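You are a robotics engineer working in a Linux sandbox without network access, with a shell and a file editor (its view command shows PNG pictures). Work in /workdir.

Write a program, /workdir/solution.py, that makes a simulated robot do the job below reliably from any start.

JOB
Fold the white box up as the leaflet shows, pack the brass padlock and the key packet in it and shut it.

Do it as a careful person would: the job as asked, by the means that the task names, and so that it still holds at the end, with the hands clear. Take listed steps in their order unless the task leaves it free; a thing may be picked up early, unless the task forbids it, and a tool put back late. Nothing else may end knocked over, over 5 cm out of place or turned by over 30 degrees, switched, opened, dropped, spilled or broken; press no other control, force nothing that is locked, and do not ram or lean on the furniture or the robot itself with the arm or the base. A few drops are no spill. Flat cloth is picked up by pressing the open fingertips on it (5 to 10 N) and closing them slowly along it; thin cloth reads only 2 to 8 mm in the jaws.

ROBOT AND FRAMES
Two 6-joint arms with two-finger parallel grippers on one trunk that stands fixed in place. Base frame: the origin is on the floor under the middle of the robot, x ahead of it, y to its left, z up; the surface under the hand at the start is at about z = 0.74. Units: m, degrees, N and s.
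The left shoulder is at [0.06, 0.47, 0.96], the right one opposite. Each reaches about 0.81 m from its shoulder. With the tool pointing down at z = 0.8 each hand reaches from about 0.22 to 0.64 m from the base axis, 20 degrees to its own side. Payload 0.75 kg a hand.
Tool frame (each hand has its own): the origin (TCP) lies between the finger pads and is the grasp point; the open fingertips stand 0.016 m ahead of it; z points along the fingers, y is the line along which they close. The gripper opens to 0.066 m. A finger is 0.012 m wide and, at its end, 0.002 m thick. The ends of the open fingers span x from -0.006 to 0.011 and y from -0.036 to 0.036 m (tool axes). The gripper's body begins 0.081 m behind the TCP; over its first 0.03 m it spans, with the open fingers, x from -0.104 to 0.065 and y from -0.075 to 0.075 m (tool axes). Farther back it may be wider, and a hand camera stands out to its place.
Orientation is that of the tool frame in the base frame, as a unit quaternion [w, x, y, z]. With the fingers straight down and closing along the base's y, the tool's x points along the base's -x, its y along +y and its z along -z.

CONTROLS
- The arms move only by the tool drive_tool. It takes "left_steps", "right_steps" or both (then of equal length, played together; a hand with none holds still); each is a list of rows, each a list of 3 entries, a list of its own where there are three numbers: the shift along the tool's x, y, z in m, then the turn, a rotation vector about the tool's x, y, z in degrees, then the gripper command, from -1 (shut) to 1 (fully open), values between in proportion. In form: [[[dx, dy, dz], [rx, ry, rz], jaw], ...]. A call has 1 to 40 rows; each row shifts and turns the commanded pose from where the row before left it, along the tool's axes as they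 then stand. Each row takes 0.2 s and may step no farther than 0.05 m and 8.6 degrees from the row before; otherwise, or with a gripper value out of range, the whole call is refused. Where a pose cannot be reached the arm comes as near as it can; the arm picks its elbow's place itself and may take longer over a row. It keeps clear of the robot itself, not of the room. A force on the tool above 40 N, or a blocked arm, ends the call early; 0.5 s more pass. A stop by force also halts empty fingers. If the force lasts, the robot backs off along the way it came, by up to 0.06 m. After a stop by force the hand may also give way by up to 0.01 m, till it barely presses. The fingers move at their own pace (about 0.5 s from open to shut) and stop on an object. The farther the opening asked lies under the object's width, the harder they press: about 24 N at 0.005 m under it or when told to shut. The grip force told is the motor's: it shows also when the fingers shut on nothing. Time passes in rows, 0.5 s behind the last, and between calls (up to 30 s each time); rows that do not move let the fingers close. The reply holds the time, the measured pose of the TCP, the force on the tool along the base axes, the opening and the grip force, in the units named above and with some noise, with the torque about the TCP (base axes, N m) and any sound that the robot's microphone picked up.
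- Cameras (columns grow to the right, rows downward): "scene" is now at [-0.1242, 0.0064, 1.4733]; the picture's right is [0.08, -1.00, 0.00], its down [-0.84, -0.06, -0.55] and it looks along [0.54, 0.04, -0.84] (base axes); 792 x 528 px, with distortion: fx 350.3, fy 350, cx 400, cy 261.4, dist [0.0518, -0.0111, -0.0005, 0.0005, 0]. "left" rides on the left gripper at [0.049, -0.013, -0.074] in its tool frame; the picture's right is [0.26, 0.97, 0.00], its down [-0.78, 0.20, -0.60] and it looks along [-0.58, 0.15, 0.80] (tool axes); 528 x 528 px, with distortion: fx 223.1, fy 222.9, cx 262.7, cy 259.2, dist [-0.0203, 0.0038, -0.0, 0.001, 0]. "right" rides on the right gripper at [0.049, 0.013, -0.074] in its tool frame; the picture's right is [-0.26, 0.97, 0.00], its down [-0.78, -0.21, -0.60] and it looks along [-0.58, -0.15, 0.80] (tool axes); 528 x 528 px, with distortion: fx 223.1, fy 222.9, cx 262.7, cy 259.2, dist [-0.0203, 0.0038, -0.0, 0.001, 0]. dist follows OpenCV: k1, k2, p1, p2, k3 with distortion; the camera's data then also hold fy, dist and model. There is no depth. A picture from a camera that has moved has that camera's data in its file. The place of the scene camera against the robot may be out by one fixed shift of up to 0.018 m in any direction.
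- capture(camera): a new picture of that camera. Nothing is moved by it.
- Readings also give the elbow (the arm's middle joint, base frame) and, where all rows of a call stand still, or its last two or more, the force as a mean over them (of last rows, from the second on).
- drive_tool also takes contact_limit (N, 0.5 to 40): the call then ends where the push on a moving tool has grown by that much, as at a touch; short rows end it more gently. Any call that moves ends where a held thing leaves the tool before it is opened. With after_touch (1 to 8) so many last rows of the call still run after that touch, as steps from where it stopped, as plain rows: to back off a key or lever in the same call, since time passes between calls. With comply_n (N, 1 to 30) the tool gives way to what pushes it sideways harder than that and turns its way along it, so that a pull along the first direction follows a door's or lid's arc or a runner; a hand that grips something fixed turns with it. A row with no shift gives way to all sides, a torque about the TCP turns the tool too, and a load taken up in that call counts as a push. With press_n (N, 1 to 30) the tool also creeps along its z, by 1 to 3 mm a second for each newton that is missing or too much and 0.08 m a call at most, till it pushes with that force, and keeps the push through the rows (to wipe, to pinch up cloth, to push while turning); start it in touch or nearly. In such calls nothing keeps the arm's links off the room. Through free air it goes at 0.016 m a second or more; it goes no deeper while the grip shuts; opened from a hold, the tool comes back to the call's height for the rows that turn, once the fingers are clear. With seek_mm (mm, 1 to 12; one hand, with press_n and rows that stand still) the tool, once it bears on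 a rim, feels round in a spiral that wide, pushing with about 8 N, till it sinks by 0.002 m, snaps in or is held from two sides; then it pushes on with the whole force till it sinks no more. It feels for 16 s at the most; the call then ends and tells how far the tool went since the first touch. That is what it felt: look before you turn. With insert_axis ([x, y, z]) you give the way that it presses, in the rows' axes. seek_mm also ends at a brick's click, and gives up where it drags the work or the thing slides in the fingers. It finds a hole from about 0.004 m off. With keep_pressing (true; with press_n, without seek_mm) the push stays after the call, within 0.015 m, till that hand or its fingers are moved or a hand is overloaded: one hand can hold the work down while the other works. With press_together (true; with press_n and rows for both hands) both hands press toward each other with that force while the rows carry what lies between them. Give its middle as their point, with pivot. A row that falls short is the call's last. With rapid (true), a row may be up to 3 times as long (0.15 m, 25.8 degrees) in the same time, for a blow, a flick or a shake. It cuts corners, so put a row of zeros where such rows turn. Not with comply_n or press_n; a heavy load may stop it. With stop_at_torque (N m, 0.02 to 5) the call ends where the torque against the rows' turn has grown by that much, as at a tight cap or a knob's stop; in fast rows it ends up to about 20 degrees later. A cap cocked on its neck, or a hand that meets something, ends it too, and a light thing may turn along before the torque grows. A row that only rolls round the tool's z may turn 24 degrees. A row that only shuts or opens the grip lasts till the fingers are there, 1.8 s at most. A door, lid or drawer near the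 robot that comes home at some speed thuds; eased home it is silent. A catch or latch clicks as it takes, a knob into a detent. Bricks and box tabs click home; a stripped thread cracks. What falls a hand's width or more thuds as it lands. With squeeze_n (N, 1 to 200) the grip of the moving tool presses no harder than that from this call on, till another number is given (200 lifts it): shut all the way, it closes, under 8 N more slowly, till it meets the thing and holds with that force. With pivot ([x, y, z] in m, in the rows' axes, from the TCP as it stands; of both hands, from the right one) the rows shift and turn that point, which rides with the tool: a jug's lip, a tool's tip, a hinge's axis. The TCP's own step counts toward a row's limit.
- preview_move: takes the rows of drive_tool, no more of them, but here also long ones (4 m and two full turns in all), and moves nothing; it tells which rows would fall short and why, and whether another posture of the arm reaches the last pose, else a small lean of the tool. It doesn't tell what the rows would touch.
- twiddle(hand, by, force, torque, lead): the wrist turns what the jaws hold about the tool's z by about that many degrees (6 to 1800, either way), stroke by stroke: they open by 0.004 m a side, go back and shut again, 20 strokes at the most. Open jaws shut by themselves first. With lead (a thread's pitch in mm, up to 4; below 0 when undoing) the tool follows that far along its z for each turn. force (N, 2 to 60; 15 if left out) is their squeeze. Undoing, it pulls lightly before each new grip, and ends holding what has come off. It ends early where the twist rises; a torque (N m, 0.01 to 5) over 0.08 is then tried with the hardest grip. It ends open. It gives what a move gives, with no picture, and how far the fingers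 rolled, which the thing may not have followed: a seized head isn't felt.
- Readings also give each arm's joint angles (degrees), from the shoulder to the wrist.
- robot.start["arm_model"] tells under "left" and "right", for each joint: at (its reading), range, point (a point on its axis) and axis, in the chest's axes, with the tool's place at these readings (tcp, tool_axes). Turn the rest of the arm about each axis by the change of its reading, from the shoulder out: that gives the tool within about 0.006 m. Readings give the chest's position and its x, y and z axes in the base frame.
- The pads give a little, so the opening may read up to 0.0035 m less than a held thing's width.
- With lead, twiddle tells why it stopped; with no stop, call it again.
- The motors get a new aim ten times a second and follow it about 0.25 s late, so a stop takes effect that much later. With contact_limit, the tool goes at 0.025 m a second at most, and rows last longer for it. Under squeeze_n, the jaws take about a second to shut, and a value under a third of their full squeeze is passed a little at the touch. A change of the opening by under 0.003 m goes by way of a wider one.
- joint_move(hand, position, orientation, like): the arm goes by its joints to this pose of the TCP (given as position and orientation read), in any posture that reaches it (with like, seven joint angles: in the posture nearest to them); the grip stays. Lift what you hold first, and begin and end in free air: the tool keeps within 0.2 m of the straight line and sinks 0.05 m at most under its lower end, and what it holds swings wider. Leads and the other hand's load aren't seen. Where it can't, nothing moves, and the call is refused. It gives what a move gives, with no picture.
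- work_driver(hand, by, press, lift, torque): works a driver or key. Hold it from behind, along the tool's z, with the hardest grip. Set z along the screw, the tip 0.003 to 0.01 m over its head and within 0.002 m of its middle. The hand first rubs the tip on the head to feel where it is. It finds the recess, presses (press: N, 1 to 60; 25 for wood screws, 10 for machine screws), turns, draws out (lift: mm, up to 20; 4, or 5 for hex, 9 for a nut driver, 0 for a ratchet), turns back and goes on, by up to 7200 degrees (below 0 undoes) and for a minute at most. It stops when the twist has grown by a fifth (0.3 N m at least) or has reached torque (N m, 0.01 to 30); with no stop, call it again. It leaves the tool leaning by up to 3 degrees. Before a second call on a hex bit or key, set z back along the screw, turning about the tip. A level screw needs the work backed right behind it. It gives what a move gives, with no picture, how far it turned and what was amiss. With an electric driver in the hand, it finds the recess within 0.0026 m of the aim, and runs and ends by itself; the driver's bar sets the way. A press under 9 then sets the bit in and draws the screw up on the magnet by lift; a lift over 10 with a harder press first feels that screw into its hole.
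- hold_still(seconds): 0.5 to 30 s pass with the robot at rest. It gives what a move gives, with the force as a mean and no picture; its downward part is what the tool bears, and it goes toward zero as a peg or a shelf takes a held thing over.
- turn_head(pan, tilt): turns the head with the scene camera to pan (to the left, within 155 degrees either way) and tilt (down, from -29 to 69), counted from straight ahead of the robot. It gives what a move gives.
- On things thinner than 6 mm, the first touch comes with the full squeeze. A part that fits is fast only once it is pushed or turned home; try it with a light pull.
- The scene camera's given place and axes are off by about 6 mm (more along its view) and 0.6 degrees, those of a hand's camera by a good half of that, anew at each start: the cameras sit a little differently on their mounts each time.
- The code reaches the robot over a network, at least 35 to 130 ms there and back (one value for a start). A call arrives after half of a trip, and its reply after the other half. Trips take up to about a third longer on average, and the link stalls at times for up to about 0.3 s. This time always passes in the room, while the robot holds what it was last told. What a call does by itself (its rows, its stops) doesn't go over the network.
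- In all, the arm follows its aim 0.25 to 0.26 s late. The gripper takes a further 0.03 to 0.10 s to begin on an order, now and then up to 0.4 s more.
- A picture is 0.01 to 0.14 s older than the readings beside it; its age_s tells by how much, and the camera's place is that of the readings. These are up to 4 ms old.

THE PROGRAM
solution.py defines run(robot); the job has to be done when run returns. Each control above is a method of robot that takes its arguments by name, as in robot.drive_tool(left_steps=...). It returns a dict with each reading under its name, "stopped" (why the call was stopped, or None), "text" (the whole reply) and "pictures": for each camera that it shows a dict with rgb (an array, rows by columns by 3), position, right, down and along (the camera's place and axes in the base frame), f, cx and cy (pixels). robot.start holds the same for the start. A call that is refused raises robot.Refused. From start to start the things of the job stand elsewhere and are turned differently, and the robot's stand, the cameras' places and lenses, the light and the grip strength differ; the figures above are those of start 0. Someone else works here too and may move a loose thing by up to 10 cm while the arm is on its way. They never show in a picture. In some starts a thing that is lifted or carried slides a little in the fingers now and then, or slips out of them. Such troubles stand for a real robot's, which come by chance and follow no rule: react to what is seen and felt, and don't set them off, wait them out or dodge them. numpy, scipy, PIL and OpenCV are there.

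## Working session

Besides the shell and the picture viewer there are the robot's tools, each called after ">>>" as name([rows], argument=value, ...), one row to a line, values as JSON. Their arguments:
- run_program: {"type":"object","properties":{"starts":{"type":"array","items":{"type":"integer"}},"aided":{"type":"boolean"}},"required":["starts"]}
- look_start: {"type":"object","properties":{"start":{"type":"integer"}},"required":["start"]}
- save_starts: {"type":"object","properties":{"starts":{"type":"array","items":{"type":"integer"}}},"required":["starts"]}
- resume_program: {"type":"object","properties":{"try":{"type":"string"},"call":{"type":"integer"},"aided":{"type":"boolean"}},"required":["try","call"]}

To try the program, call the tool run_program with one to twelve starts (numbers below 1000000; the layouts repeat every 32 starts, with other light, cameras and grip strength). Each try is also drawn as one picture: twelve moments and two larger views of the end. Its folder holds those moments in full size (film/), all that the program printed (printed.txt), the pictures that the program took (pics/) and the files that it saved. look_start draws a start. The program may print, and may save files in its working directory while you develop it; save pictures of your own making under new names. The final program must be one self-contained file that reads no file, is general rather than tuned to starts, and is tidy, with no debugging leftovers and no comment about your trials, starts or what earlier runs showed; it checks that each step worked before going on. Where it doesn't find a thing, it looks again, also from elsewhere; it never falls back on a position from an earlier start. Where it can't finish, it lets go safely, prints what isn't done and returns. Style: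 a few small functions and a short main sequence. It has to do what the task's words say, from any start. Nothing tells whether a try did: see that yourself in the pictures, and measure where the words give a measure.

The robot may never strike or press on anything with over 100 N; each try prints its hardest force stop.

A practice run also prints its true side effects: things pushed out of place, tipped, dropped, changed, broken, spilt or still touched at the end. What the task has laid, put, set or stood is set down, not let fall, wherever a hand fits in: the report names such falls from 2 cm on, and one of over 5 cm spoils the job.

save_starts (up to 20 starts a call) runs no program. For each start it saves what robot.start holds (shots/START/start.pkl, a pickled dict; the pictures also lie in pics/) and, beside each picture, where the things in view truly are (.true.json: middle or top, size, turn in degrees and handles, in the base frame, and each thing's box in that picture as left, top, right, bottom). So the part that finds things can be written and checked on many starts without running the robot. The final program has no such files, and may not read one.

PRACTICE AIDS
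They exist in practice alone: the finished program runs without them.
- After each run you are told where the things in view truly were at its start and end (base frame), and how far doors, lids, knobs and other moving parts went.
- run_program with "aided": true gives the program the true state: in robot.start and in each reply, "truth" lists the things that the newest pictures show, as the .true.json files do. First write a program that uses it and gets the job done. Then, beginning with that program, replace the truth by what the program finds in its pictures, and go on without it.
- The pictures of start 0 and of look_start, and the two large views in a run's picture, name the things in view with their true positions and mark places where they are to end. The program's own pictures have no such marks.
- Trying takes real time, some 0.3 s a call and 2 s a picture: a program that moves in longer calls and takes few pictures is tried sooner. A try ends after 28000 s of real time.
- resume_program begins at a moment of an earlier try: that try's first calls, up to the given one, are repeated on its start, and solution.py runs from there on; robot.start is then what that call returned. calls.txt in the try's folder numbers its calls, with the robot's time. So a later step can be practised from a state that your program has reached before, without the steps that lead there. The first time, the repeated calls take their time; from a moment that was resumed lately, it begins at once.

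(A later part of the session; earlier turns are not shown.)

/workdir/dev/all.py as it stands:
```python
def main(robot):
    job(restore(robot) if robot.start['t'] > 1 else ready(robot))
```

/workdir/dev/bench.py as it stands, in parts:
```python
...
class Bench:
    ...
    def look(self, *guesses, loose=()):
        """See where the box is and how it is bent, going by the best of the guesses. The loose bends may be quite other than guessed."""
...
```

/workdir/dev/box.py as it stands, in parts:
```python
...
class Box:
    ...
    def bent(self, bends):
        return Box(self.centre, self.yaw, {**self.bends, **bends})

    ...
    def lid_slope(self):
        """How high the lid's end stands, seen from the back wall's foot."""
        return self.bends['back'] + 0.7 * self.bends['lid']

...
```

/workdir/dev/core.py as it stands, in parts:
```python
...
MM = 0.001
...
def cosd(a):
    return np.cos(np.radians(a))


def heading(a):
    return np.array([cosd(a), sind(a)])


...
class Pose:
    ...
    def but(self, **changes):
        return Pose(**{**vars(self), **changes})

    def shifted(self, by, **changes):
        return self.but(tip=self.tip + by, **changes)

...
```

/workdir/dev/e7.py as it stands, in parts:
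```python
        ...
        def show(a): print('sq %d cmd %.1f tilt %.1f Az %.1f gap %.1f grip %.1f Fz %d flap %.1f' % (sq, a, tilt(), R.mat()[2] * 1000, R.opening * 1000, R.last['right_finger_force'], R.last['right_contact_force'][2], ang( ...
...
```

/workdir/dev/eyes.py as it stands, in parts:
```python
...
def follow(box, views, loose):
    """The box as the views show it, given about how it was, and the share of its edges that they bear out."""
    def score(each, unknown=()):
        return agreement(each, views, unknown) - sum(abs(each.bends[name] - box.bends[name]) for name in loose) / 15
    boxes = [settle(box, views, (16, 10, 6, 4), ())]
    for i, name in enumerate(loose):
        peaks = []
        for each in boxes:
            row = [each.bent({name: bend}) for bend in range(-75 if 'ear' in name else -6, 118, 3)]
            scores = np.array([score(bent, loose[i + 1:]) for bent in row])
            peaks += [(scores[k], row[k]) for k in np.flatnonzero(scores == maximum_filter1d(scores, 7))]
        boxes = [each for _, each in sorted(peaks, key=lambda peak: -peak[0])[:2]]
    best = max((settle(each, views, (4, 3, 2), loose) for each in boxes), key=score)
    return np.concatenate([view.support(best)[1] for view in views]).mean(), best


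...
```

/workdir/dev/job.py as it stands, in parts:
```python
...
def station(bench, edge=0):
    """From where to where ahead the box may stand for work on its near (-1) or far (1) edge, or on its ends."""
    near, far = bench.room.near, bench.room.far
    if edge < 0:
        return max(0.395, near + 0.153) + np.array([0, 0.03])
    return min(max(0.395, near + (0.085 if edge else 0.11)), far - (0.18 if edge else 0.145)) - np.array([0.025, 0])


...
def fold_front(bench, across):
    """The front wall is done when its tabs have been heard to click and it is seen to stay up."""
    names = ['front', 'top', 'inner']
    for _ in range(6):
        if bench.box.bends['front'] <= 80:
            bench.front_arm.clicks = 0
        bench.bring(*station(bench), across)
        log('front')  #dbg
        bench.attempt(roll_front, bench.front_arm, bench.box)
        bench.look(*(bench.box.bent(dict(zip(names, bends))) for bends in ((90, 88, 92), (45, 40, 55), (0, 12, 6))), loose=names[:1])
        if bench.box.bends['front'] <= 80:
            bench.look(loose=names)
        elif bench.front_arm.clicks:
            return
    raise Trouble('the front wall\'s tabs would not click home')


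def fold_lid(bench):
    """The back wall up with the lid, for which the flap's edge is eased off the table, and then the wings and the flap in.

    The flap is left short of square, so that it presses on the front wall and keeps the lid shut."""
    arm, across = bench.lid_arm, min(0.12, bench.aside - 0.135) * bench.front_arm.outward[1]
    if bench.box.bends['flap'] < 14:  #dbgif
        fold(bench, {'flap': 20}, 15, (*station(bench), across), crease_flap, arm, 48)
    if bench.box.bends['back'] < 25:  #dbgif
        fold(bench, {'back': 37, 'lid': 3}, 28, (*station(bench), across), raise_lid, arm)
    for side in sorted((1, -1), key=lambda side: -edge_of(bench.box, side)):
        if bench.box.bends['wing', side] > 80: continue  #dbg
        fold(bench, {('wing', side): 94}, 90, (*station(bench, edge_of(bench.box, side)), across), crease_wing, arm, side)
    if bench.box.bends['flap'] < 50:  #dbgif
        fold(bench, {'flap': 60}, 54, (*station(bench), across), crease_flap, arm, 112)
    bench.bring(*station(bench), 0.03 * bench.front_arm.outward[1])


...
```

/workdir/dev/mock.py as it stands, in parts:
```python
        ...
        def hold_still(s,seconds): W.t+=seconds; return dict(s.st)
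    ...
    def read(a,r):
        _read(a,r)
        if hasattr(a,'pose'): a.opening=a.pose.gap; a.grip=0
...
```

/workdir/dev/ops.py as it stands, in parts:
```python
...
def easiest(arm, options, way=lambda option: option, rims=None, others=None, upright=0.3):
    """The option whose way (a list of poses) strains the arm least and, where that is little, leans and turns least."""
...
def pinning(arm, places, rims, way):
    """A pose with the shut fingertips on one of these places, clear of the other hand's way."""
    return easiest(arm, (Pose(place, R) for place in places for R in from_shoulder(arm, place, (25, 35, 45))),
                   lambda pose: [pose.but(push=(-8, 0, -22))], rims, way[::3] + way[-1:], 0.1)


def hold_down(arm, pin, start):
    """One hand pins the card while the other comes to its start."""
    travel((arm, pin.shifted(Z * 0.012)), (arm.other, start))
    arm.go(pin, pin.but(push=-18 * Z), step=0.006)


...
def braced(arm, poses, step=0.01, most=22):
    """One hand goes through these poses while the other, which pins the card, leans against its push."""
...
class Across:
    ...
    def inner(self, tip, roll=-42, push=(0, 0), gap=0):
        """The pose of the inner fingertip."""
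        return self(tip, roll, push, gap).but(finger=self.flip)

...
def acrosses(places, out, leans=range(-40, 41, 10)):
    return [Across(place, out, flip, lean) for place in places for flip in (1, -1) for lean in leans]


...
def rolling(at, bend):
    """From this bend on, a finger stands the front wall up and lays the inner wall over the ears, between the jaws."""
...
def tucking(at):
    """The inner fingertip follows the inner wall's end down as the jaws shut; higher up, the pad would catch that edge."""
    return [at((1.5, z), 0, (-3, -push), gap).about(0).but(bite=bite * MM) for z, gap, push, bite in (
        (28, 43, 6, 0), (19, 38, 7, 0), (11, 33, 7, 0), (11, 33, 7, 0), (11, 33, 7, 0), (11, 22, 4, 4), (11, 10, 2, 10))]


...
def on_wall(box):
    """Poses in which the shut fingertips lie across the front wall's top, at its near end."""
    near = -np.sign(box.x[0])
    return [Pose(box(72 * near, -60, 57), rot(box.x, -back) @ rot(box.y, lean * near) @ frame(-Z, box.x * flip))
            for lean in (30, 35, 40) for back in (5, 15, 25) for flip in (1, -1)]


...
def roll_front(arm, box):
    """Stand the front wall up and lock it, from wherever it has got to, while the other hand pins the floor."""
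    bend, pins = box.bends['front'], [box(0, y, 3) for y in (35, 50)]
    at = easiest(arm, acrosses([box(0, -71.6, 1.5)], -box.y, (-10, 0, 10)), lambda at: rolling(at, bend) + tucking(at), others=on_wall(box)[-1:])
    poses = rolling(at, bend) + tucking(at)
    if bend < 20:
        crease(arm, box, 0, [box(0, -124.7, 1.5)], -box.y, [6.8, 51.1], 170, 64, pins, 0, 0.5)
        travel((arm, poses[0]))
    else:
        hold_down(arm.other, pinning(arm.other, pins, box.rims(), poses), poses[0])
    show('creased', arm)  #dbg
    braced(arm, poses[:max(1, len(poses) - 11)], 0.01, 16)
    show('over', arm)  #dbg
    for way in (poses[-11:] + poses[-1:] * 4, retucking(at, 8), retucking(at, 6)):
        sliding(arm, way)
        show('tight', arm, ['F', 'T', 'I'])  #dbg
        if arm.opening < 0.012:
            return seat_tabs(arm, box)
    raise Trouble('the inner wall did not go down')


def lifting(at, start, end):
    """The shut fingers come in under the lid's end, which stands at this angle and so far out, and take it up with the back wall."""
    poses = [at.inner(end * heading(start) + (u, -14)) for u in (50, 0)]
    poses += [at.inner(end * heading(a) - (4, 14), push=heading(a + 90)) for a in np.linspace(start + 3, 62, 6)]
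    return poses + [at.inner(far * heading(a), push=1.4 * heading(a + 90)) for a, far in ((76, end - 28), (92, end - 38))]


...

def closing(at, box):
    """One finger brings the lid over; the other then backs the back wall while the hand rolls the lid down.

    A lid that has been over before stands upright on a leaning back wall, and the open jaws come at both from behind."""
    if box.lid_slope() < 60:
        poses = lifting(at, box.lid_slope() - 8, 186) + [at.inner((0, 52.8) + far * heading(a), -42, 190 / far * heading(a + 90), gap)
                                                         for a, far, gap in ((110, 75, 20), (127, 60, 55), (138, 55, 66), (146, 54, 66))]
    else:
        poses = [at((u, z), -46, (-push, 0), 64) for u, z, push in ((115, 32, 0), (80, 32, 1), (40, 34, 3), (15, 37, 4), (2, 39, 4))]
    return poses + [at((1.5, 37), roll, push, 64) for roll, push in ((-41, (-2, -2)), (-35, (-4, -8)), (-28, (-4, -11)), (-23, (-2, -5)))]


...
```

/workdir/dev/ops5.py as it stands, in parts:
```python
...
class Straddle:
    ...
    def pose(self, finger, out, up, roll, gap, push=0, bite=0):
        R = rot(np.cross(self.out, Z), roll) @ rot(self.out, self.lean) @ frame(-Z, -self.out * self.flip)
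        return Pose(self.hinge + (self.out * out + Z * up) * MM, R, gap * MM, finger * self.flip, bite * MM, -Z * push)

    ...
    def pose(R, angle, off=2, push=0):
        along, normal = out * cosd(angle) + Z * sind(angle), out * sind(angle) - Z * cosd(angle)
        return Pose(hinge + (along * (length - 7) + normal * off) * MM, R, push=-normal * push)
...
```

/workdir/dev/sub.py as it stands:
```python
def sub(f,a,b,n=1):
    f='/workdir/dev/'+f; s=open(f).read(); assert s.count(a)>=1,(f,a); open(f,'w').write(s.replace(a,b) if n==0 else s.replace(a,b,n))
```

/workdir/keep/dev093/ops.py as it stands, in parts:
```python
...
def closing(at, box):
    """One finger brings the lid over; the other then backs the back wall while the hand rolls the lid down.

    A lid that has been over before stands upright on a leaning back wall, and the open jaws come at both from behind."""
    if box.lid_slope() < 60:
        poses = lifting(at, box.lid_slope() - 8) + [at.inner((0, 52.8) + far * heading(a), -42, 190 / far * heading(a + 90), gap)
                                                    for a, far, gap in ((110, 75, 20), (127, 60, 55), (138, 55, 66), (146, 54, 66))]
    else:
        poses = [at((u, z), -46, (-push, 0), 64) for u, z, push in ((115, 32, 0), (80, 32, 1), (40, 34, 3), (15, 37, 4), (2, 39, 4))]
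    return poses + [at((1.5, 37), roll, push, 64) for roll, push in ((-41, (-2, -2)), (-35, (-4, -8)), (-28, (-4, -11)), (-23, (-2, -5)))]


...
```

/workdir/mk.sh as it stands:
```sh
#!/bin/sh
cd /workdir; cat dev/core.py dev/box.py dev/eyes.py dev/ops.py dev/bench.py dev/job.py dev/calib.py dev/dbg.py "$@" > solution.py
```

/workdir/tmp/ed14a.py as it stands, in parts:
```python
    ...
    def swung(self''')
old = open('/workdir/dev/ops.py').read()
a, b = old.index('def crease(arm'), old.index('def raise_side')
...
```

```bash
cd /workdir && cat > tmp/ed14b.py <<'EOF'
import sys; sys.path.insert(0,'/workdir/dev')
from sub import sub
old = open('/workdir/dev/ops.py').read()
a, b = old.index('def lifting(at'), old.index('def closing')
sub('ops.py', old[a:b], '''def raising(at, slope):
    """The shut fingers come in under the flap's edge and go far under the lid as it rises, so that the back wall's crease is the one to give."""
    steps = [(a, far, roll) for a, far, roll in ((0.3, 216, -42), (3, 212, -42), (8, 210, -46), (14, 204, -55), (20, 188, -64), (26, 164, -68),
                                                 (36, 148, -66), (52, 144, -58), (72, 144, -48), (92, 144, -42)) if a > min(slope, 35) - 12]
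    poses = [at.inner(far * heading(a), roll, min(a / 8, 1) * 190 / far * heading(a + 90)) for a, far, roll in steps]
    return [poses[0].shifted(at.out * (265 - steps[0][1] * cosd(steps[0][0])) * MM, push=(0, 0, 0))] + poses


def raise_lid(arm, box):
    """While the other hand pins the floor, stand the back wall up with the lid, and ease it back."""
    at = easiest(arm, acrosses([box(0, 71.6, 1.5)], box.y, (-20, -10, 0, 10, 20)), lambda at: raising(at, box.lid_slope()))
    poses, rims = raising(at, box.lid_slope()), np.vstack([box.rims(), box.bent({'back': 85, 'lid': 15}).rims()])
    hold_down(arm.other, pinning(arm.other, [box(0, y, 3) for y in (0, 10)], rims, poses), poses[0])
    for k in range(1, len(poses) - 3, 2): braced(arm, poses[k:k + 2], 0.01, 16); show('', arm, ['B', 'lid', 'flap']); poses[k:k + 2] = None, None  #dbg
    poses = poses[:1] + [pose for pose in poses[1:] if pose]  #dbg
    braced(arm, poses[1:], 0.01, 16)
    show('up', arm)  #dbg
    arm.robot.hold_still(seconds=2)
    braced(arm, [pose.but(push=(0, 0, 0)) for pose in raising(at, 35)[-2::-1]], 0.025, 16)


def lifting(at, start):
    """The shut fingers come in under the lid's end, which stands at this angle, and take it up with the back wall."""
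    poses = [at.inner(186 * heading(start) + (u, -14)) for u in (50, 0)]
    poses += [at.inner(186 * heading(a) - (4, 14), push=heading(a + 90)) for a in np.linspace(start + 3, 62, 6)]
    return poses + [at.inner(far * heading(a), push=1.4 * heading(a + 90)) for a, far in ((76, 158), (92, 148))]


''')
sub('ops.py', "lifting(at, box.lid_slope() - 8, 186) + [at.inner((0, 52.8) + far * heading(a), -42, 190 / far * heading(a + 90), gap)\n                                                         for a",
 "lifting(at, box.lid_slope() - 8) + [at.inner((0, 52.8) + far * heading(a), -42, 190 / far * heading(a + 90), gap)\n                                                    for a")
sub('ops.py', "box(72 * near, -60, 57)", "box(60 * near, -60, 57)")
sub('ops.py', "for lean in (30, 35, 40) for back", "for lean in (25, 30, 35) for back")
sub('ops.py', "acrosses([box(0, -71.6, 1.5)], -box.y, (-10, 0, 10)), lambda at: rolling(at, bend) + tucking(at), others=on_wall(box)[-1:])",
  "acrosses([box(15 * np.sign(box.x[0]), -71.6, 1.5)], -box.y, (-10, 0, 10)), lambda at: rolling(at, bend) + tucking(at),\n                 others=on_wall(box)[-1:])")
sub('eyes.py', "range(-75 if 'ear' in name else -6, 118, 3)", "range(-75 if 'ear' in name else -6, 70 if name == 'flap' else 118, 3)")
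sub('job.py', '''        if bench.box.bends['front'] <= 80:
            bench.look(loose=names)
        elif bench.front_arm.clicks:
            return
''', '''        if bench.box.bends['front'] <= 80:
            bench.look(loose=names)
        elif bench.front_arm.clicks:
            bench.box = bench.box.bent({'top': 93, 'inner': 86})
            return
''')
sub('job.py', "{'flap': 20}, 15, (*station(bench), across), crease_flap, arm, 48)", "{'flap': 20}, 15, (*station(bench), across), crease_flap, arm, 52)")
EOF
python3 tmp/ed14b.py && grep -n "def raising" -A8 dev/ops.py | head -3 && ./mk.sh dev/all.py && OMP_NUM_THREADS=1 python3 dev/mock.py
```

```text
364:def raising(at, slope):
365-    """The shut fingers come in under the flap's edge and go far under the lid as it rises, so that the back wall's crease is the one to give."""
366-    steps = [(a, far, roll) for a, far, roll in ((0.3, 216, -42), (3, 212, -42), (8, 210, -46), (14, 204, -55), (20, 188, -64), (26, 164, -68),
 0 ok t655  
 1 ok t660 fold_earNf l plate 4 
 2 ok t652 crease_flap52 l joint6 -3; after crease_flap52 l joint6 -3 
 3 ok t695  
 4 ok t666  
 5 ok t665 crease_flap52 l joint6 -3; after crease_flap52 l joint6 -3 
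 6 ok t691 survey l joint5 -1; raise_sideF r reach -13; raise_sideF r joint2 -0; fold_earFb l reach -2; after fold_earFb l reach -2; roll_front l reach 1; after roll_front l reach -3; crease_wingN l joint6 -6; crease_wingN l rims 2; after crease_wingN l joint6 -6 
 7 ok t642  
 8 ok t635  
 9 ok t674 crease_flap52 l joint6 -3; after crease_flap52 l joint6 -3 
10 ok t704 fold_earFf r leaflet 2 
11 ok t673 crease_flap52 l joint6 -3; after crease_flap52 l joint6 -3 
12 ok t655 raise_sideF r leaflet 2 
13 ok t659  
14 ok t662  
15 ok t663  
16 ok t639  
17 ok t679 rake l leaflet -16; rake l reach -3 
18 ok t662  
19 ok t655 fetchdl l joint5 -9 
20 ok t639  
21 ok t650  
22 ok t662  
23 ok t649  
24 ok t675  
25 ok t663  
26 ok t645  
27 ok t669  
28 ok t658 raise_sideN l reach -4 
29 ok t650  
30 ok t675 crease_flap52 l joint6 -3; after crease_flap52 l joint6 -3 
31 ok t645  
```

```bash
cd /workdir && grep -v "poses\[k:k + 2\]\|if pose\]  #dbg" dev/ops.py > tmp/ops_new.py && cp tmp/ops_new.py dev/ops.py && ./mk.sh dev/all.py && sed -n '/^def raise_lid/,/^def lifting/p' dev/ops.py; cat dev/sum.sh
```

```text
def raise_lid(arm, box):
    """While the other hand pins the floor, stand the back wall up with the lid, and ease it back."""
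    at = easiest(arm, acrosses([box(0, 71.6, 1.5)], box.y, (-20, -10, 0, 10, 20)), lambda at: raising(at, box.lid_slope()))
    poses, rims = raising(at, box.lid_slope()), np.vstack([box.rims(), box.bent({'back': 85, 'lid': 15}).rims()])
    hold_down(arm.other, pinning(arm.other, [box(0, y, 3) for y in (0, 10)], rims, poses), poses[0])
    braced(arm, poses[1:], 0.01, 16)
    show('up', arm)  #dbg
    arm.robot.hold_still(seconds=2)
    braced(arm, [pose.but(push=(0, 0, 0)) for pose in raising(at, 35)[-2::-1]], 0.025, 16)


def lifting(at, start):
#!/bin/sh
# sum.sh RUN: troubles and repeats of each start
for d in /workdir/runs/$1_start*; do [ -f $d/log.txt ] || continue; echo "== $(basename $d) $(grep -c '^raise_side' $d/log.txt)s $(grep -c '^fold_ear' $d/log.txt)e $(grep -c '^front' $d/log.txt)f $(grep -c '  tight' $d/log.txt)t $(grep -c '^crease_wing' $d/log.txt)w $(grep -c '^crease_flap' $d/log.txt)fl $(grep -c '^raise_lid' $d/log.txt)l $(grep -c '^shut' $d/log.txt)sh $(grep -c rehome $d/log.txt)rh"; grep -E "TROUBLE|CRASH|FAILED|^END|  ! " $d/log.txt | grep -v "heard: click" | cut -c1-175; done
```

>>> run_program(starts=[54,55,90,59], aided=true)

```text
start 54: the program ran to its end; ended at 731 s after 391 calls; force stops 0; side effects: none; picture: runs/095_start54/film.png
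truly, at the start (base frame, m): white box middle [0.371, -0.063, 0.741], turned 179.0 degrees; brass padlock middle [0.292, 0.151, 0.748], turned 163.0 degrees; white box inside top [0.371, -0.064, 0.743], turned 179.0 degrees; key packet middle [0.486, 0.163, 0.748], turned 175.0 degrees; white box back wall middle [0.369, -0.161, 0.741], turned to -0.0 degrees (shut 90.0, open 0.0); white box right back ear middle [0.256, -0.157, 0.741], turned to 0.0 degrees (shut 90.0, open 0.0); white box right side middle [0.258, -0.06, 0.741], turned to -0.0 degrees (shut 90.0, open 0.0); white box lid middle [0.366, -0.254, 0.741], turned to -0.0 degrees (shut 90.0, open 0.0); white box right lid wing middle [0.264, -0.254, 0.741], turned to 0.0 degrees (shut 90.0, open 0.0); white box left back ear middle [0.482, -0.163, 0.741], turned to 0.0 degrees (shut 90.0, open 0.0); white box front wall middle [0.374, 0.036, 0.741], turned to -0.0 degrees (shut 90.0, open 0.0); white box left side middle [0.484, -0.065, 0.741], turned to -0.0 degrees (shut 90.0, open 0.0); white box inner wall middle [0.375, 0.095, 0.741], turned to -0.0 degrees (shut 90.0, open 0.0); white box right front ear middle [0.261, 0.038, 0.741], turned to -0.0 degrees (shut 90.0, open 0.0); white box wall top middle [0.374, 0.066, 0.741], turned to -0.0 degrees (shut 90.0, open 0.0); white box left lid wing middle [0.468, -0.26, 0.741], turned to 0.0 degrees (shut 90.0, open 0.0)
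truly, at the end (base frame, m): lever key middle [0.316, 0.577, 0.781], turned -90.0 degrees; cover screw middle [0.313, 0.607, 0.765], turned 90.0 degrees; cover screw middle [0.313, 0.633, 0.765], turned 90.0 degrees; lock cover middle [0.413, 0.713, 0.747], turned -93.0 degrees; deadbolt middle [0.314, 0.743, 0.749], turned -86.0 degrees; yellow screwdriver middle [0.513, 0.748, 0.755], turned -88.0 degrees; white box wall top middle [0.377, 0.115, 0.794], turned to 93.9 degrees (shut 90.0, open 0.0); keyhole curtain middle [0.376, 0.822, 0.749], turned -65.0 degrees; white box front wall middle [0.377, 0.118, 0.768], turned to 89.5 degrees (shut 90.0, open 0.0); white box inner wall middle [0.377, 0.111, 0.768], turned to 85.3 degrees (shut 90.0, open 0.0); white box lid flap middle [0.377, 0.106, 0.769], turned to 86.1 degrees (shut 90.0, open 0.0)
truly, parts that move: white box back wall turns from 90 (shut) to 0 (open) degrees: -0 at the start, -0.6 to 90.5 on the way, 87.7 at the end; white box right back ear turns from 90 (shut) to 0 (open) degrees: 0 at the start, -63.8 to 161.2 on the way, 89.5 at the end; white box right side turns from 90 (shut) to 0 (open) degrees: -0 at the start, -0 to 157.6 on the way, 91 at the end; white box lid turns from 90 (shut) to 0 (open) degrees: -0 at the start, -0.3 to 93.7 on the way, 93.7 at the end; white box right lid wing turns from 90 (shut) to 0 (open) degrees: 0 at the start, 0 to 162.7 on the way, 95 at the end; white box left back ear turns from 90 (shut) to 0 (open) degrees: 0 at the start, -43.1 to 161.3 on the way, 89.5 at the end; white box front wall turns from 90 (shut) to 0 (open) degrees: -0 at the start, -0.1 to 90.5 on the way, 89.5 at the end; white box left side turns from 90 (shut) to 0 (open) degrees: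 -0 at the start, -0 to 151.9 on the way, 91 at the end
END t731 box 376 46 180  R=91 L=91 rf=90 lf=90 rb=90 lb=90 F=90 T=94 I=85 B=88 lid=94 rw=95 lw=96 flap=86

start 55: the program ran to its end; ended at 752 s after 408 calls; force stops 0; side effects: none; picture: runs/095_start55/film.png
truly, at the start (base frame, m): white box middle [0.424, -0.049, 0.741], turned -173.0 degrees; brass padlock middle [0.382, 0.335, 0.748], turned -17.0 degrees; white box inside top [0.424, -0.051, 0.743], turned -173.0 degrees; key packet middle [0.422, 0.204, 0.748], turned -35.0 degrees; white box right side middle [0.312, -0.063, 0.741], turned to -0.0 degrees (shut 90.0, open 0.0); white box right front ear middle [0.3, 0.034, 0.741], turned to -0.0 degrees (shut 90.0, open 0.0); white box right back ear middle [0.323, -0.159, 0.741], turned to 0.0 degrees (shut 90.0, open 0.0); white box front wall middle [0.413, 0.048, 0.741], turned to -0.0 degrees (shut 90.0, open 0.0); white box back wall middle [0.435, -0.147, 0.741], turned to -0.0 degrees (shut 90.0, open 0.0); white box wall top middle [0.409, 0.078, 0.741], turned to -0.0 degrees (shut 90.0, open 0.0); white box inner wall middle [0.406, 0.107, 0.741], turned to -0.0 degrees (shut 90.0, open 0.0); white box right lid wing middle [0.345, -0.254, 0.741], turned to 0.0 degrees (shut 90.0, open 0.0); white box lid middle [0.446, -0.239, 0.741], turned to -0.0 degrees (shut 90.0, open 0.0); white box left side middle [0.536, -0.036, 0.741], turned to -0.0 degrees (shut 90.0, open 0.0); white box left front ear middle [0.525, 0.061, 0.741], turned to -0.0 degrees (shut 90.0, open 0.0); white box left back ear middle [0.548, -0.133, 0.741], turned to 0.0 degrees (shut 90.0, open 0.0)
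truly, at the end (base frame, m): lever key middle [0.366, 0.627, 0.781], turned -90.0 degrees; cover screw middle [0.363, 0.657, 0.765], turned 90.0 degrees; cover screw middle [0.363, 0.683, 0.765], turned 90.0 degrees; lock cover middle [0.463, 0.763, 0.747], turned -93.0 degrees; white box wall top middle [0.38, 0.112, 0.794], turned to 93.4 degrees (shut 90.0, open 0.0); white box front wall middle [0.38, 0.116, 0.768], turned to 89.5 degrees (shut 90.0, open 0.0); deadbolt middle [0.364, 0.793, 0.749], turned -86.0 degrees; white box inner wall middle [0.38, 0.108, 0.768], turned to 85.8 degrees (shut 90.0, open 0.0); white box lid flap middle [0.379, 0.104, 0.769], turned to 86.0 degrees (shut 90.0, open 0.0)
truly, parts that move: white box right side turns from 90 (shut) to 0 (open) degrees: -0 at the start, -0 to 150.1 on the way, 90.1 at the end; white box right front ear turns from 90 (shut) to 0 (open) degrees: -0 at the start, -41.9 to 159 on the way, 89.6 at the end; white box right back ear turns from 90 (shut) to 0 (open) degrees: 0 at the start, -41.8 to 160.6 on the way, 89.5 at the end; white box front wall turns from 90 (shut) to 0 (open) degrees: -0 at the start, -0.1 to 90.5 on the way, 89.5 at the end; white box back wall turns from 90 (shut) to 0 (open) degrees: -0 at the start, -0.7 to 90.6 on the way, 87.7 at the end; white box wall top turns from 90 (shut) to 0 (open) degrees: -0 at the start, -0.1 to 93.8 on the way, 93.4 at the end; white box inner wall turns from 90 (shut) to 0 (open) degrees: -0 at the start, -0.1 to 110.3 on the way, 85.8 at the end; white box right lid wing turns from 90 (shut) to 0 (open) degrees: 0 at the start, 0 to 159.8 on the way, 93.2 at the end
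END t752 box 377 44 177  R=90 L=91 rf=90 lf=90 rb=90 lb=90 F=90 T=93 I=86 B=88 lid=94 rw=93 lw=94 flap=86

start 90: the program ran to its end; ended at 615 s after 295 calls; force stops 0; side effects: none; picture: runs/095_start90/film.png
truly, at the start (base frame, m): white box middle [0.427, -0.089, 0.741], turned 155.0 degrees; brass padlock middle [0.387, 0.133, 0.748], turned 107.0 degrees; white box inside top [0.427, -0.09, 0.743], turned 155.0 degrees; key packet middle [0.561, 0.283, 0.748], turned -144.0 degrees; white box right side middle [0.325, -0.041, 0.741], turned to -0.0 degrees (shut 90.0, open 0.0); white box right back ear middle [0.283, -0.129, 0.741], turned to 0.0 degrees (shut 90.0, open 0.0); white box back wall middle [0.385, -0.178, 0.741], turned to -0.0 degrees (shut 90.0, open 0.0); white box right front ear middle [0.367, 0.048, 0.741], turned to -0.0 degrees (shut 90.0, open 0.0); white box front wall middle [0.469, 0.0, 0.741], turned to -0.0 degrees (shut 90.0, open 0.0); white box right lid wing middle [0.252, -0.221, 0.741], turned to 0.0 degrees (shut 90.0, open 0.0); white box wall top middle [0.482, 0.027, 0.741], turned to -0.0 degrees (shut 90.0, open 0.0); white box lid middle [0.346, -0.262, 0.741], turned to -0.0 degrees (shut 90.0, open 0.0); white box left side middle [0.53, -0.137, 0.741], turned to -0.0 degrees (shut 90.0, open 0.0); white box inner wall middle [0.495, 0.054, 0.741], turned to -0.0 degrees (shut 90.0, open 0.0); white box left back ear middle [0.488, -0.225, 0.741], turned to 0.0 degrees (shut 90.0, open 0.0); white box left front ear middle [0.571, -0.049, 0.741], turned to -0.0 degrees (shut 90.0, open 0.0)
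truly, at the end (base frame, m): white box middle [0.398, 0.135, 0.742], turned -178.0 degrees; brass padlock middle [0.436, 0.285, 0.748], turned 90.0 degrees; white box inside top [0.398, 0.133, 0.743], turned -178.0 degrees; key packet middle [0.561, 0.283, 0.748], turned -144.0 degrees; white box lid flap middle [0.406, -0.072, 0.871], turned to 22.9 degrees (shut 90.0, open 0.0); white box wall top middle [0.395, 0.203, 0.794], turned to 93.6 degrees (shut 90.0, open 0.0); white box front wall middle [0.395, 0.207, 0.768], turned to 89.5 degrees (shut 90.0, open 0.0); white box inner wall middle [0.395, 0.199, 0.768], turned to 85.6 degrees (shut 90.0, open 0.0); white box lid middle [0.404, -0.029, 0.796], turned to 54.4 degrees (shut 90.0, open 0.0); white box left side middle [0.484, 0.138, 0.768], turned to 90.0 degrees (shut 90.0, open 0.0); white box left lid wing middle [0.506, -0.026, 0.798], turned to 0.2 degrees (shut 90.0, open 0.0); white box right side middle [0.311, 0.131, 0.768], turned to 90.0 degrees (shut 90.0, open 0.0); white box right lid wing middle [0.303, -0.035, 0.798], turned to 0.2 degrees (shut 90.0, open 0.0); white box left back ear middle [0.458, 0.07, 0.768], turned to 91.1 degrees (shut 90.0, open 0.0); white box right back ear middle [0.343, 0.065, 0.768], turned to 91.0 degrees (shut 90.0, open 0.0); white box back wall middle [0.402, 0.037, 0.742], turned to -0.0 degrees (shut 90.0, open 0.0)
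truly, parts that move: white box right side turns from 90 (shut) to 0 (open) degrees: -0 at the start, -0 to 155.5 on the way, 90 at the end; white box right back ear turns from 90 (shut) to 0 (open) degrees: 0 at the start, -61.1 to 159.6 on the way, 91 at the end; white box back wall turns from 90 (shut) to 0 (open) degrees: -0 at the start, -0.9 to 10.9 on the way, -0 at the end; white box right front ear turns from 90 (shut) to 0 (open) degrees: -0 at the start, -57 to 158.8 on the way, 89.6 at the end; white box front wall turns from 90 (shut) to 0 (open) degrees: -0 at the start, -0.1 to 90.5 on the way, 89.5 at the end; white box right lid wing turns from 90 (shut) to 0 (open) degrees: 0 at the start, 0 to 0.2 on the way, 0.2 at the end; white box wall top turns from 90 (shut) to 0 (open) degrees: -0 at the start, -0 to 94.2 on the way, 93.6 at the end; white box lid turns from 90 (shut) to 0 (open) degrees: -0 at the start, -0.2 to 104.3 on the way, 54.4 at the end
FAILED the panel back would not stay folded t615 box 398 135 182  R=90 L=90 rf=90 lf=90 rb=91 lb=91 F=90 T=94 I=86 lid=54 flap=23

start 59: the program ran to its end; ended at 987 s after 492 calls; force stops 1, the hardest at 45 N; side effects: none; picture: runs/095_start59/film.png
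truly, at the start (base frame, m): white box middle [0.407, -0.038, 0.741], turned -168.0 degrees; brass padlock middle [0.44, 0.208, 0.748], turned -31.0 degrees; white box inside top [0.407, -0.039, 0.743], turned -168.0 degrees; key packet middle [0.602, 0.157, 0.748], turned -13.0 degrees; white box inner wall middle [0.374, 0.117, 0.741], turned to -0.0 degrees (shut 90.0, open 0.0); white box wall top middle [0.38, 0.088, 0.741], turned to -0.0 degrees (shut 90.0, open 0.0); white box front wall middle [0.386, 0.059, 0.741], turned to -0.0 degrees (shut 90.0, open 0.0); white box left front ear middle [0.497, 0.081, 0.741], turned to -0.0 degrees (shut 90.0, open 0.0); white box right side middle [0.296, -0.061, 0.741], turned to -0.0 degrees (shut 90.0, open 0.0); white box right front ear middle [0.276, 0.034, 0.741], turned to -0.0 degrees (shut 90.0, open 0.0); white box right back ear middle [0.316, -0.157, 0.741], turned to 0.0 degrees (shut 90.0, open 0.0); white box back wall middle [0.427, -0.134, 0.741], turned to -0.0 degrees (shut 90.0, open 0.0); white box left side middle [0.517, -0.014, 0.741], turned to -0.0 degrees (shut 90.0, open 0.0); white box right lid wing middle [0.347, -0.249, 0.741], turned to 0.0 degrees (shut 90.0, open 0.0); white box lid middle [0.447, -0.225, 0.741], turned to 0.0 degrees (shut 90.0, open 0.0); lever key middle [0.366, 0.527, 0.781], turned -90.0 degrees
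truly, at the end (base frame, m): white box middle [0.392, 0.034, 0.741], turned -179.0 degrees; brass padlock middle [0.423, 0.049, 0.751], turned 1.0 degrees; white box inside top [0.392, 0.032, 0.743], turned -179.0 degrees; key packet middle [0.361, 0.035, 0.751], turned -90.0 degrees; white box lid flap middle [0.395, -0.194, 0.842], turned to 65.9 degrees (shut 90.0, open 0.0); white box wall top middle [0.391, 0.102, 0.794], turned to 93.7 degrees (shut 90.0, open 0.0); white box front wall middle [0.391, 0.106, 0.768], turned to 89.5 degrees (shut 90.0, open 0.0); white box inner wall middle [0.391, 0.098, 0.768], turned to 85.5 degrees (shut 90.0, open 0.0); white box left side middle [0.478, 0.035, 0.768], turned to 90.8 degrees (shut 90.0, open 0.0); white box lid middle [0.394, -0.145, 0.781], turned to 34.8 degrees (shut 90.0, open 0.0); white box left lid wing middle [0.474, -0.135, 0.799], turned to 95.9 degrees (shut 90.0, open 0.0); white box right side middle [0.305, 0.033, 0.768], turned to 90.5 degrees (shut 90.0, open 0.0); white box right lid wing middle [0.313, -0.137, 0.799], turned to 94.3 degrees (shut 90.0, open 0.0); white box left back ear middle [0.449, -0.033, 0.768], turned to 91.0 degrees (shut 90.0, open 0.0); white box right back ear middle [0.336, -0.034, 0.768], turned to 92.4 degrees (shut 90.0, open 0.0); white box back wall middle [0.393, -0.065, 0.742], turned to 1.0 degrees (shut 90.0, open 0.0)
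truly, parts that move: white box inner wall turns from 90 (shut) to 0 (open) degrees: -0 at the start, -0.1 to 109.7 on the way, 85.5 at the end; white box wall top turns from 90 (shut) to 0 (open) degrees: -0 at the start, -0.1 to 94.4 on the way, 93.7 at the end; white box front wall turns from 90 (shut) to 0 (open) degrees: -0 at the start, -0.1 to 90.5 on the way, 89.5 at the end; white box left front ear turns from 90 (shut) to 0 (open) degrees: -0 at the start, -47.9 to 162.6 on the way, 89.6 at the end; white box right side turns from 90 (shut) to 0 (open) degrees: -0 at the start, -0 to 151.7 on the way, 90.5 at the end; white box right front ear turns from 90 (shut) to 0 (open) degrees: -0 at the start, -47.9 to 161.5 on the way, 89.6 at the end; white box right back ear turns from 90 (shut) to 0 (open) degrees: 0 at the start, -46.6 to 161.4 on the way, 92.4 at the end; white box back wall turns from 90 (shut) to 0 (open) degrees: -0 at the start, -0.9 to 15 on the way, 1 at the end
FAILED the lid would not stay shut t987 box 392 34 181  R=90 L=91 rf=90 lf=90 rb=92 lb=91 F=90 T=94 I=86 lid=35 rw=94 lw=96 flap=66
```

```bash
cd /workdir && dev/sum.sh 095; for s in 54 55 90 59; do echo == $s; sed -n '/^front/,$p' runs/095_start$s/log.txt | cut -c1-170 | grep -v "holds\|found\|grip\|tucked  -" | sed -n '/slid/,$p' | head -42; done
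```

```text
== 095_start54 2s 4e 1f 2t 2w 2fl 1l 1sh 1rh
  ! 17.1 left hand out of reach, approached as far as the arm can: row 3 (row 3: joint 6 at its end (1 is at the should
  TROUBLE travel the arms were stopped: out of reach t17 box 371 -63 179  -
END t731 box 376 46 180  R=91 L=91 rf=90 lf=90 rb=90 lb=90 F=90 T=94 I=85 B=88 lid=94 rw=95 lw=96 flap=86
== 095_start55 2s 4e 1f 1t 2w 2fl 1l 2sh 7rh
  TROUBLE shut_lid the flap would not go in t692 box 388 38 179  lb=91
END t752 box 377 44 177  R=90 L=91 rf=90 lf=90 rb=90 lb=90 F=90 T=93 I=86 B=88 lid=94 rw=93 lw=94 flap=86
== 095_start59 2s 4e 1f 1t 2w 2fl 3l 5sh 1rh
  TROUBLE fetch the jaws did not get the thing t115 box 407 -38 192  -
  ! 789.7 stopped in row 35 (right hand): the force on the tool passed its limit at 45 N (the readings are from after th
  TROUBLE shut_lid the arms were stopped: stopped in row 35 (right hand): the force on the tool passed its li t790 box 391 34 180  rb=117 lb=114 lid=104 rw=96 flap=96
FAILED the lid would not stay shut t987 box 392 34 181  R=90 L=91 rf=90 lf=90 rb=92 lb=91 F=90 T=94 I=86 lid=35 rw=94 lw=96 flap=66 
== 095_start90 3s 4e 1f 2t 0w 1fl 5l 0sh 1rh
FAILED the panel back would not stay folded t615 box 398 135 182  R=90 L=90 rf=90 lf=90 rb=91 lb=91 F=90 T=94 I=86 lid=54 flap=23 
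== 54
  slid t412 box 387 -24 182  F=90.4 T=94.0 I=86.5 l e[ 1 -1  6] r[ 0 -1  0] F[ 2 -2 33] g8.6/23
    F=90.4 T=94.0 I=86.5 r e[ 1 -2 -3] r[ 0  1 -1] F[ 2 -1 22] g0.1/26
  pressed t415 box 388 -23 183  F=90.2 T=94.4 I=86.1 r e[ 1 -2 -3] r[0 1 0] F[ 2  0 23] g0.1/26
look#232 0.94 t422 box 388 -23 183  d[0 0] -0.6 lf=90(+3) F=90(+0) T=94(-55) I=85(-30) 
look#240 0.92 t434 box 382 119 180  d[0 0] 0.4  
crease_flap flap
  off 2 1st(-1 flap=16) 2nd(-1 flap=27) flap=36 [35. 24.] held - [35. 24.] F[ -4. -13.  -4.]
look#253 0.93 t461 box 379 125 180  d[ 1 -1] -0.0 flap=16(+1) 
raise_lid back
  up t476 box 381 126 181  B=70 lid=33 flap=19 r e[ 1 -1  2] r[0 0 0] F[ -9 -11   0] g0.1/25
look#263 0.72 t486 box 379 128 182  d[ 0 -1] -0.3 B=29(+4) lid=14(-5) flap=19(-1) 
crease_wing ('wing', -1)
  flat t496 box 381 115 181 tilt34 B=26 lid=8 l e[1 1 0] r[0 0 0] F[ 3 -3 20] g0.1/25
  off 0 1st(-0 lw=29) 2nd(-4 lw=37) lw=160 [-30.  13.] held lw=164 [-31.  12.] F[ 2. -1.  7.]
look#282 0.79 t536 box 380 128 181  d[ 1 -1] 0.0 B=25(+3) lid=10(-4) lw=96(-0) 
look#290 0.79 t545 box 395 123 179  d[ 0 -1] 0.4  
crease_wing ('wing', 1)
  flat t552 box 395 111 179 tilt33 lid=8 l e[1 2 0] r[0 0 0] F[-3  4 19] g0.1/25
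  off 0 1st(-1 rw=17) 2nd(-1 rw=27) rw=162 [-28.  11.] held - [-29.  12.] F[-6. -1.  5.]
look#309 0.78 t587 box 395 123 180  d[ 0 -2] -0.5 rw=95(+0) 
look#317 0.79 t596 box 382 125 181  d[ 0 -1] -0.4  
crease_flap flap
  flat t604 box 382 113 181 tilt32 lid=8 l e[1 2 0] r[0 0 0] F[-5  6 21] g0.0/23
  flap=118 [-15.  32.] held - [-15.  32.] F[-2. -9.  6.]
look#331 0.76 t625 box 382 124 180  d[ 0 -1] 0.2 flap=63(+4) 
look#339 0.84 t636 box 380 38 181  d[-1  0] -0.5  
look#353 0.83 t658 box 380 38 181  d[-1  0] -0.5  
  rehome False l e[-4 -3  4] r[0 0 0] F[-10   5   2] g65.6/0
look#368 0.83 t680 box 379 39 181  d[-1 -1] -0.6  
shut
  over t693 box 379 39 181  B=90 lid=58 r e[-3  3  1] r[0 0 1] F[-3 -5  5] g66.0/0
  backed  lid=62 r e[-2  1  1] r[0 0 0] F[-12 -13   8] g65.9/0
  pushed t700 box 384 44 180  lid=55 flap=97 l e[ 0  6 -4] r[0 1 0] F[-7 11  1] g0.1/26
  tucked  lid=71 flap=112 r e[2 0 4] r[ 1  0 -1] F[ -7 -12  15] g66.3/0
  tucked t704 box 385 44 180  lid=75 flap=109 r e[2 0 1] r[0 0 0] F[ -3 -10  17] g66.3/0
  away t706 box 377 46 180  B=88 lid=91 flap=88 r e[2 0 1] r[0 0 0] F[ -3 -10  17] g66.3/0
  down t708 box 376 46 180  rb=90 lb=90 lid=93 flap=86 r e[-5 -1 -5] r[-1  0  0] F[ -8 -10   1] g66.3/0
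  pressed  - l e[-2  0 -1] r[0 0 0] F[ 2 -1  4] g0.1/25
look#390 0.90 t724 box 376 46 180  d[1 0] -0.5 lb=90(+3) B=88(-2) lid=94(+0) flap=86(-0) 
END t731 box 376 46 180  R=91 L=91 rf=90 lf=90 rb=90 lb=90 F=90 T=94 I=85 B=88 lid=94 rw=95 lw=96 flap=86
== 55
  slid t398 box 371 -34 178  F=90.3 T=88.2 I=92.3 l e[-3 -3  5] r[ 0  0 -1] F[-6  3 30] g8.5/27
    F=90.3 T=88.2 I=92.3 r e[-1 -1 -3] r[0 1 0] F[ 2  1 22] g0.0/25
  pressed t401 box 372 -32 179  F=90.5 T=93.8 I=85.7 r e[-1 -2 -4] r[0 1 0] F[ 1 -1 22] g0.0/24
look#226 0.95 t408 box 372 -32 179  d[ 0 -1] 1.0 lf=90(+3) F=90(-1) T=93(-6) I=86(+6) 
look#234 0.94 t421 box 376 114 179  d[-2  0] 0.5  
crease_flap flap
  off 2 1st(-1 flap=23) 2nd(-4 flap=40) flap=50 [28. 28.] held - [28. 28.] F[-0. -9. -4.]
look#247 0.95 t447 box 373 121 179  d[-2 -1] 0.4 flap=24(-1) 
raise_lid back
  up t463 box 375 123 180  B=70 lid=33 r e[1 0 1] r[0 0 0] F[ -9 -13   1] g0.0/22
look#257 0.85 t473 box 373 124 180  d[-1 -1] 0.9 B=30(+2) lid=14(-3) 
crease_wing ('wing', -1)
  flat t481 box 373 111 180 tilt33 B=26 lid=7 l e[ 2  0 -1] r[0 0 0] F[ 4 -7 16] g0.0/25
  off 1 1st(-1 lw=26) 2nd(-4 lw=34) lw=156 [-27.  13.] held lw=162 [-29.  11.] F[-1. -2.  4.]
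look#276 0.89 t520 box 373 124 180  d[-2 -1] 0.6 B=25(+2) lid=9(-2) lw=95(-0) 
  rehome False r e[-6  1 -4] r[0 0 0] F[-9 -4  0] g66.0/0
look#286 0.88 t532 box 412 115 179  d[-1  0] 0.4  
crease_wing ('wing', 1)
  flat t539 box 412 103 179 tilt32 lid=7 l e[ 1  2 -1] r[1 0 0] F[-8 11 24] g0.0/26
  off -0 1st(-1 rw=19) 2nd(-3 rw=32) rw=157 [-26.  11.] held rw=160 [-29.  11.] F[-6. -3.  5.]
look#305 0.88 t574 box 413 114 179  d[-2  0] 0.3 rw=94(-3) 
look#313 0.89 t584 box 383 115 179  d[-2  0] 0.9  
crease_flap flap
  flat t592 box 383 103 179 tilt32 lid=8 l e[3 2 0] r[0 0 0] F[ 1  1 19] g0.0/26
  flap=114 [-13.  32.] held flap=116 [-13.  32.] F[ -3. -11.   6.]
look#327 0.86 t612 box 383 115 179  d[-1 -1] 0.6 flap=61(+1) 
  rehome False l e[7 3 0] r[0 0 0] F[12 -8 -1] g65.9/0
look#337 0.85 t624 box 381 25 180  d[-1  0] 0.4  
look#351 0.85 t646 box 381 25 180  d[-1  0] 0.4  
look#365 0.87 t667 box 381 25 180  d[-1  0] 0.4  
shut
  over t679 box 381 25 180  B=90 lid=54 r e[-2 -1  0] r[0 0 0] F[-6 -8  6] g65.8/0
  backed  lid=60 r e[-2 -2 -1] r[0 0 0] F[-9 -9  5] g65.7/0
  pushed t686 box 386 30 179  lid=54 flap=93 l e[ 2  7 -4] r[1 1 0] F[-9 13 -2] g0.0/25
  tucked t689 box 388 37 179  lid=57 flap=111 r e[ 4  2 12] r[ 1 -1  0] F[-10 -16  22] g65.8/0
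  tucked t690 box 388 38 179  - r e[ 4  2 12] r[ 1 -1  0] F[ -8 -18  26] g65.8/0
  TROUBLE shut_lid the flap would not go in t692 box 388 38 179  lb=91
look#386 0.85 t702 box 379 36 179  d[-1  0] 0.3 B=48(-2) lid=32(+2) flap=64(-3) 
shut
  over t715 box 379 36 179  B=90 lid=52 r e[-1  1  1] r[0 0 0] F[-11 -15   7] g65.8/0
  backed  lid=60 r e[0 0 0] r[0 0 0] F[ -7 -10   6] g65.8/0
  pushed t722 box 384 41 178  lid=54 flap=95 l e[ 0  5 -3] r[1 0 0] F[-10  13  -1] g0.0/26
== 90
  slid t441 box 410 -28 178  F=90.3 T=93.1 I=87.5 l e[ 2 -1  4] r[0 0 0] F[ 7 -9 26] g8.3/23
    F=90.3 T=93.1 I=87.5 r e[-2 -1 -3] r[ 1  1 -1] F[ 1  1 22] g0.1/18
  pressed t444 box 412 -25 180  F=90.4 T=94.2 I=86.3 r e[-3 -2 -4] r[ 0  1 -1] F[-1 -4 22] g0.1/19
look#224 0.95 t451 box 412 -25 180  d[-1 -1] -0.1 lf=90(+2) F=90(-1) T=94(-6) I=85(+7) l0.99[ 1.   0.6  0.4  0.4 -3.5 -3.2  0.8]
look#232 0.93 t463 box 403 121 180  d[-1 -1] -0.2  
crease_flap flap
  off -0 1st(-1 flap=19) 2nd(-2 flap=32) flap=46 [30. 28.] held flap=49 [30. 28.] F[ -3. -12.  -1.]
look#245 0.94 t490 box 400 127 179  d[0 0] 0.3 flap=23(-1) 
raise_lid back
  up t505 box 404 130 182  B=11 lid=99 r e[ 1 -1  1] r[0 0 0] F[-10 -12   1] g0.1/19
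look#255 0.80 t515 box 402 131 182  d[-1  1] -0.0 lid=49(-4) 
raise_lid back
  up t530 box 402 131 182  B=7 lid=103 r e[ 0 -1  3] r[0 0 0] F[-10 -12   1] g0.2/19
look#265 0.79 t540 box 401 132 182  d[-1  1] 0.2 lid=53(-4) 
raise_lid back
  up t555 box 401 132 182  B=7 lid=104 r e[-2  0  1] r[0 0 0] F[-10 -11   1] g0.0/19
look#275 0.78 t565 box 400 133 182  d[-1  1] 0.3  
raise_lid back
  up t580 box 400 133 182  B=6 lid=104 r e[-1 -1  2] r[0 0 0] F[ -9 -11   1] g0.0/18
look#285 0.78 t590 box 399 134 182  d[-1  1] 0.4  
raise_lid back
  up t605 box 399 134 182  B=6 lid=104 r e[-2  0  2] r[0 0 0] F[ -9 -11   2] g0.1/19
look#295 0.80 t615 box 398 135 182  d[-1  1] 0.4  
FAILED the panel back would not stay folded t615 box 398 135 182  R=90 L=90 rf=90 lf=90 rb=91 lb=91 F=90 T=94 I=86 lid=54 flap=23 
== 59
  slid t424 box 391 -34 178  F=90.3 T=94.1 I=86.4 l e[-4 -4  0] r[-1  0 -1] F[  7 -13  26] g8.8/19
    F=90.3 T=94.1 I=86.4 r e[-1 -2 -3] r[0 1 0] F[ 3  7 22] g0.0/26
  pressed t427 box 392 -32 180  F=90.2 T=94.4 I=86.1 r e[-1 -2 -3] r[0 1 0] F[ 0  1 22] g0.0/26
look#235 0.93 t434 box 392 -32 180  d[1 0] 0.3 rf=90(+3) F=90(+2) T=94(-55) I=85(-30) l0.91[ 0.9  0.5  0.5  0.4 -3.2 -2.7  0.8]
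look#243 0.88 t446 box 391 120 179  d[-1  0] 0.7  
crease_flap flap
  off 2 1st(-1 flap=18) 2nd(-2 flap=30) flap=54 [26. 31.] held flap=60 [26. 31.] F[-1. -7. -4.]
look#256 0.88 t473 box 388 126 179  d[0 0] 0.2 flap=29(-4) 
raise_lid back
  up t489 box 392 128 181  B=15 lid=96 r e[-2  0  2] r[0 0 0] F[-9 -9  1] g0.2/26
look#266 0.73 t499 box 390 129 182  d[0 1] -0.7 B=3(+8) lid=48(-9) 
raise_lid back
  up t514 box 391 127 182  B=11 lid=100 r e[-2 -1  1] r[0 0 0] F[ -9 -10   1] g0.0/26
look#276 0.66 t524 box 389 129 182  d[-1  0] -0.7 B=3(+17) lid=51(-18) 
raise_lid back
  up t541 box 390 128 182  B=11 lid=100 r e[-1 -1  2] r[0 0 0] F[-11 -12   1] g0.0/26
look#286 0.57 t550 box 387 130 182  d[0 1] -0.1 B=3(+33) lid=52(-37) 
look#290 0.67 t555 box 387 130 182  d[1 1] -0.3 lf=90(+26) I=85(-90) B=3(+21) lid=52(-29) flap=29(+36) rw=0(-7) lw=0(-7) 
crease_wing ('wing', -1)
  flat t583 box 388 122 182 tilt22 rb=86 lid=20 l e[ 0 -1  0] r[0 0 0] F[-1  3 20] g0.0/26
  off 1 1st(-0 lw=28) 2nd(-4 lw=36) lw=161 [-29.  11.] held lw=163 [-29.  10.] F[ 1. -2.  4.]
look#309 0.55 t619 box 386 128 182  d[-1 -1] -0.6 lf=90(+26) rb=86(+2) I=85(-89) B=1(+21) lid=28(-7) flap=29(+36) rw=0(-7) lw=96(+34) 
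look#313 0.80 t622 box 386 128 182  d[0 0] 0.3 rf=90(-7) lf=90(+27) I=85(-90) B=1(+5) lid=28(-7) 
look#321 0.84 t641 box 409 120 179  d[0 0] -0.0 rf=90(-8) lf=90(+27) I=85(-91) B=1(+5) lid=28(-7) 
crease_wing ('wing', 1)
  flat t649 box 409 115 179 tilt17 lid=16 l e[ 1  1 -1] r[0 0 0] F[ 2  1 17] g0.0/26
  off 1 1st(-1 rw=20) 2nd(-3 rw=34) rw=160 [-29.  12.] held - [-30.  12.] F[-3. -0.  4.]
look#340 0.82 t684 box 407 118 180  d[ 0 -1] -0.0 rf=90(-8) lf=90(+27) I=85(-91) lid=24(-3) rw=94(-1) 
look#348 0.81 t694 box 390 120 180  d[0 0] -0.0 rf=90(-8) lf=90(+27) I=85(-90) 
crease_flap flap
  flat t701 box 392 119 179 tilt12 lb=86 lid=11 l e[1 0 0] r[0 0 0] F[ 1  1 18] g0.0/25
  flap=114 [-16.  33.] held - [-16.  33.] F[ -3. -10.   6.]
look#362 0.78 t721 box 392 121 179  d[ 0 -1] 0.2 rf=90(-8) lf=90(+27) lb=86(+4) I=85(-90) lid=19(-0) flap=61(-1) 
look#370 0.87 t731 box 391 34 180  d[ 0 -1] 0.2 rf=90(-8) lf=90(+27) I=85(-90) 
look#384 0.87 t754 box 391 34 180  d[ 1 -1] 0.2 rf=90(-8) lf=90(+27) I=85(-90) 
look#398 0.89 t776 box 391 34 180  d[ 0 -1] 0.2 rf=90(-8) lf=90(+27) I=85(-90) 
shut
  ! 789.7 stopped in row 35 (right hand): the force on the tool passed its limit at 45 N (the readings are from after th
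  TROUBLE shut_lid the arms were stopped: stopped in row 35 (right hand): the force on the tool passed its li t790 box 391 34 180  rb=117 lb=114 lid=104 rw=96 flap=96
look#412 0.83 t801 box 391 35 180  d[0 0] 0.4 rf=90(-8) lf=90(+27) rb=92(-10) lb=91(-1) I=85(-90) lid=35(+4) flap=73(-13) 
shut
  over t818 box 391 35 180  B=3 lid=47 r e[-4  1 -3] r[0 0 1] F[-4 -6  4] g65.9/0
```

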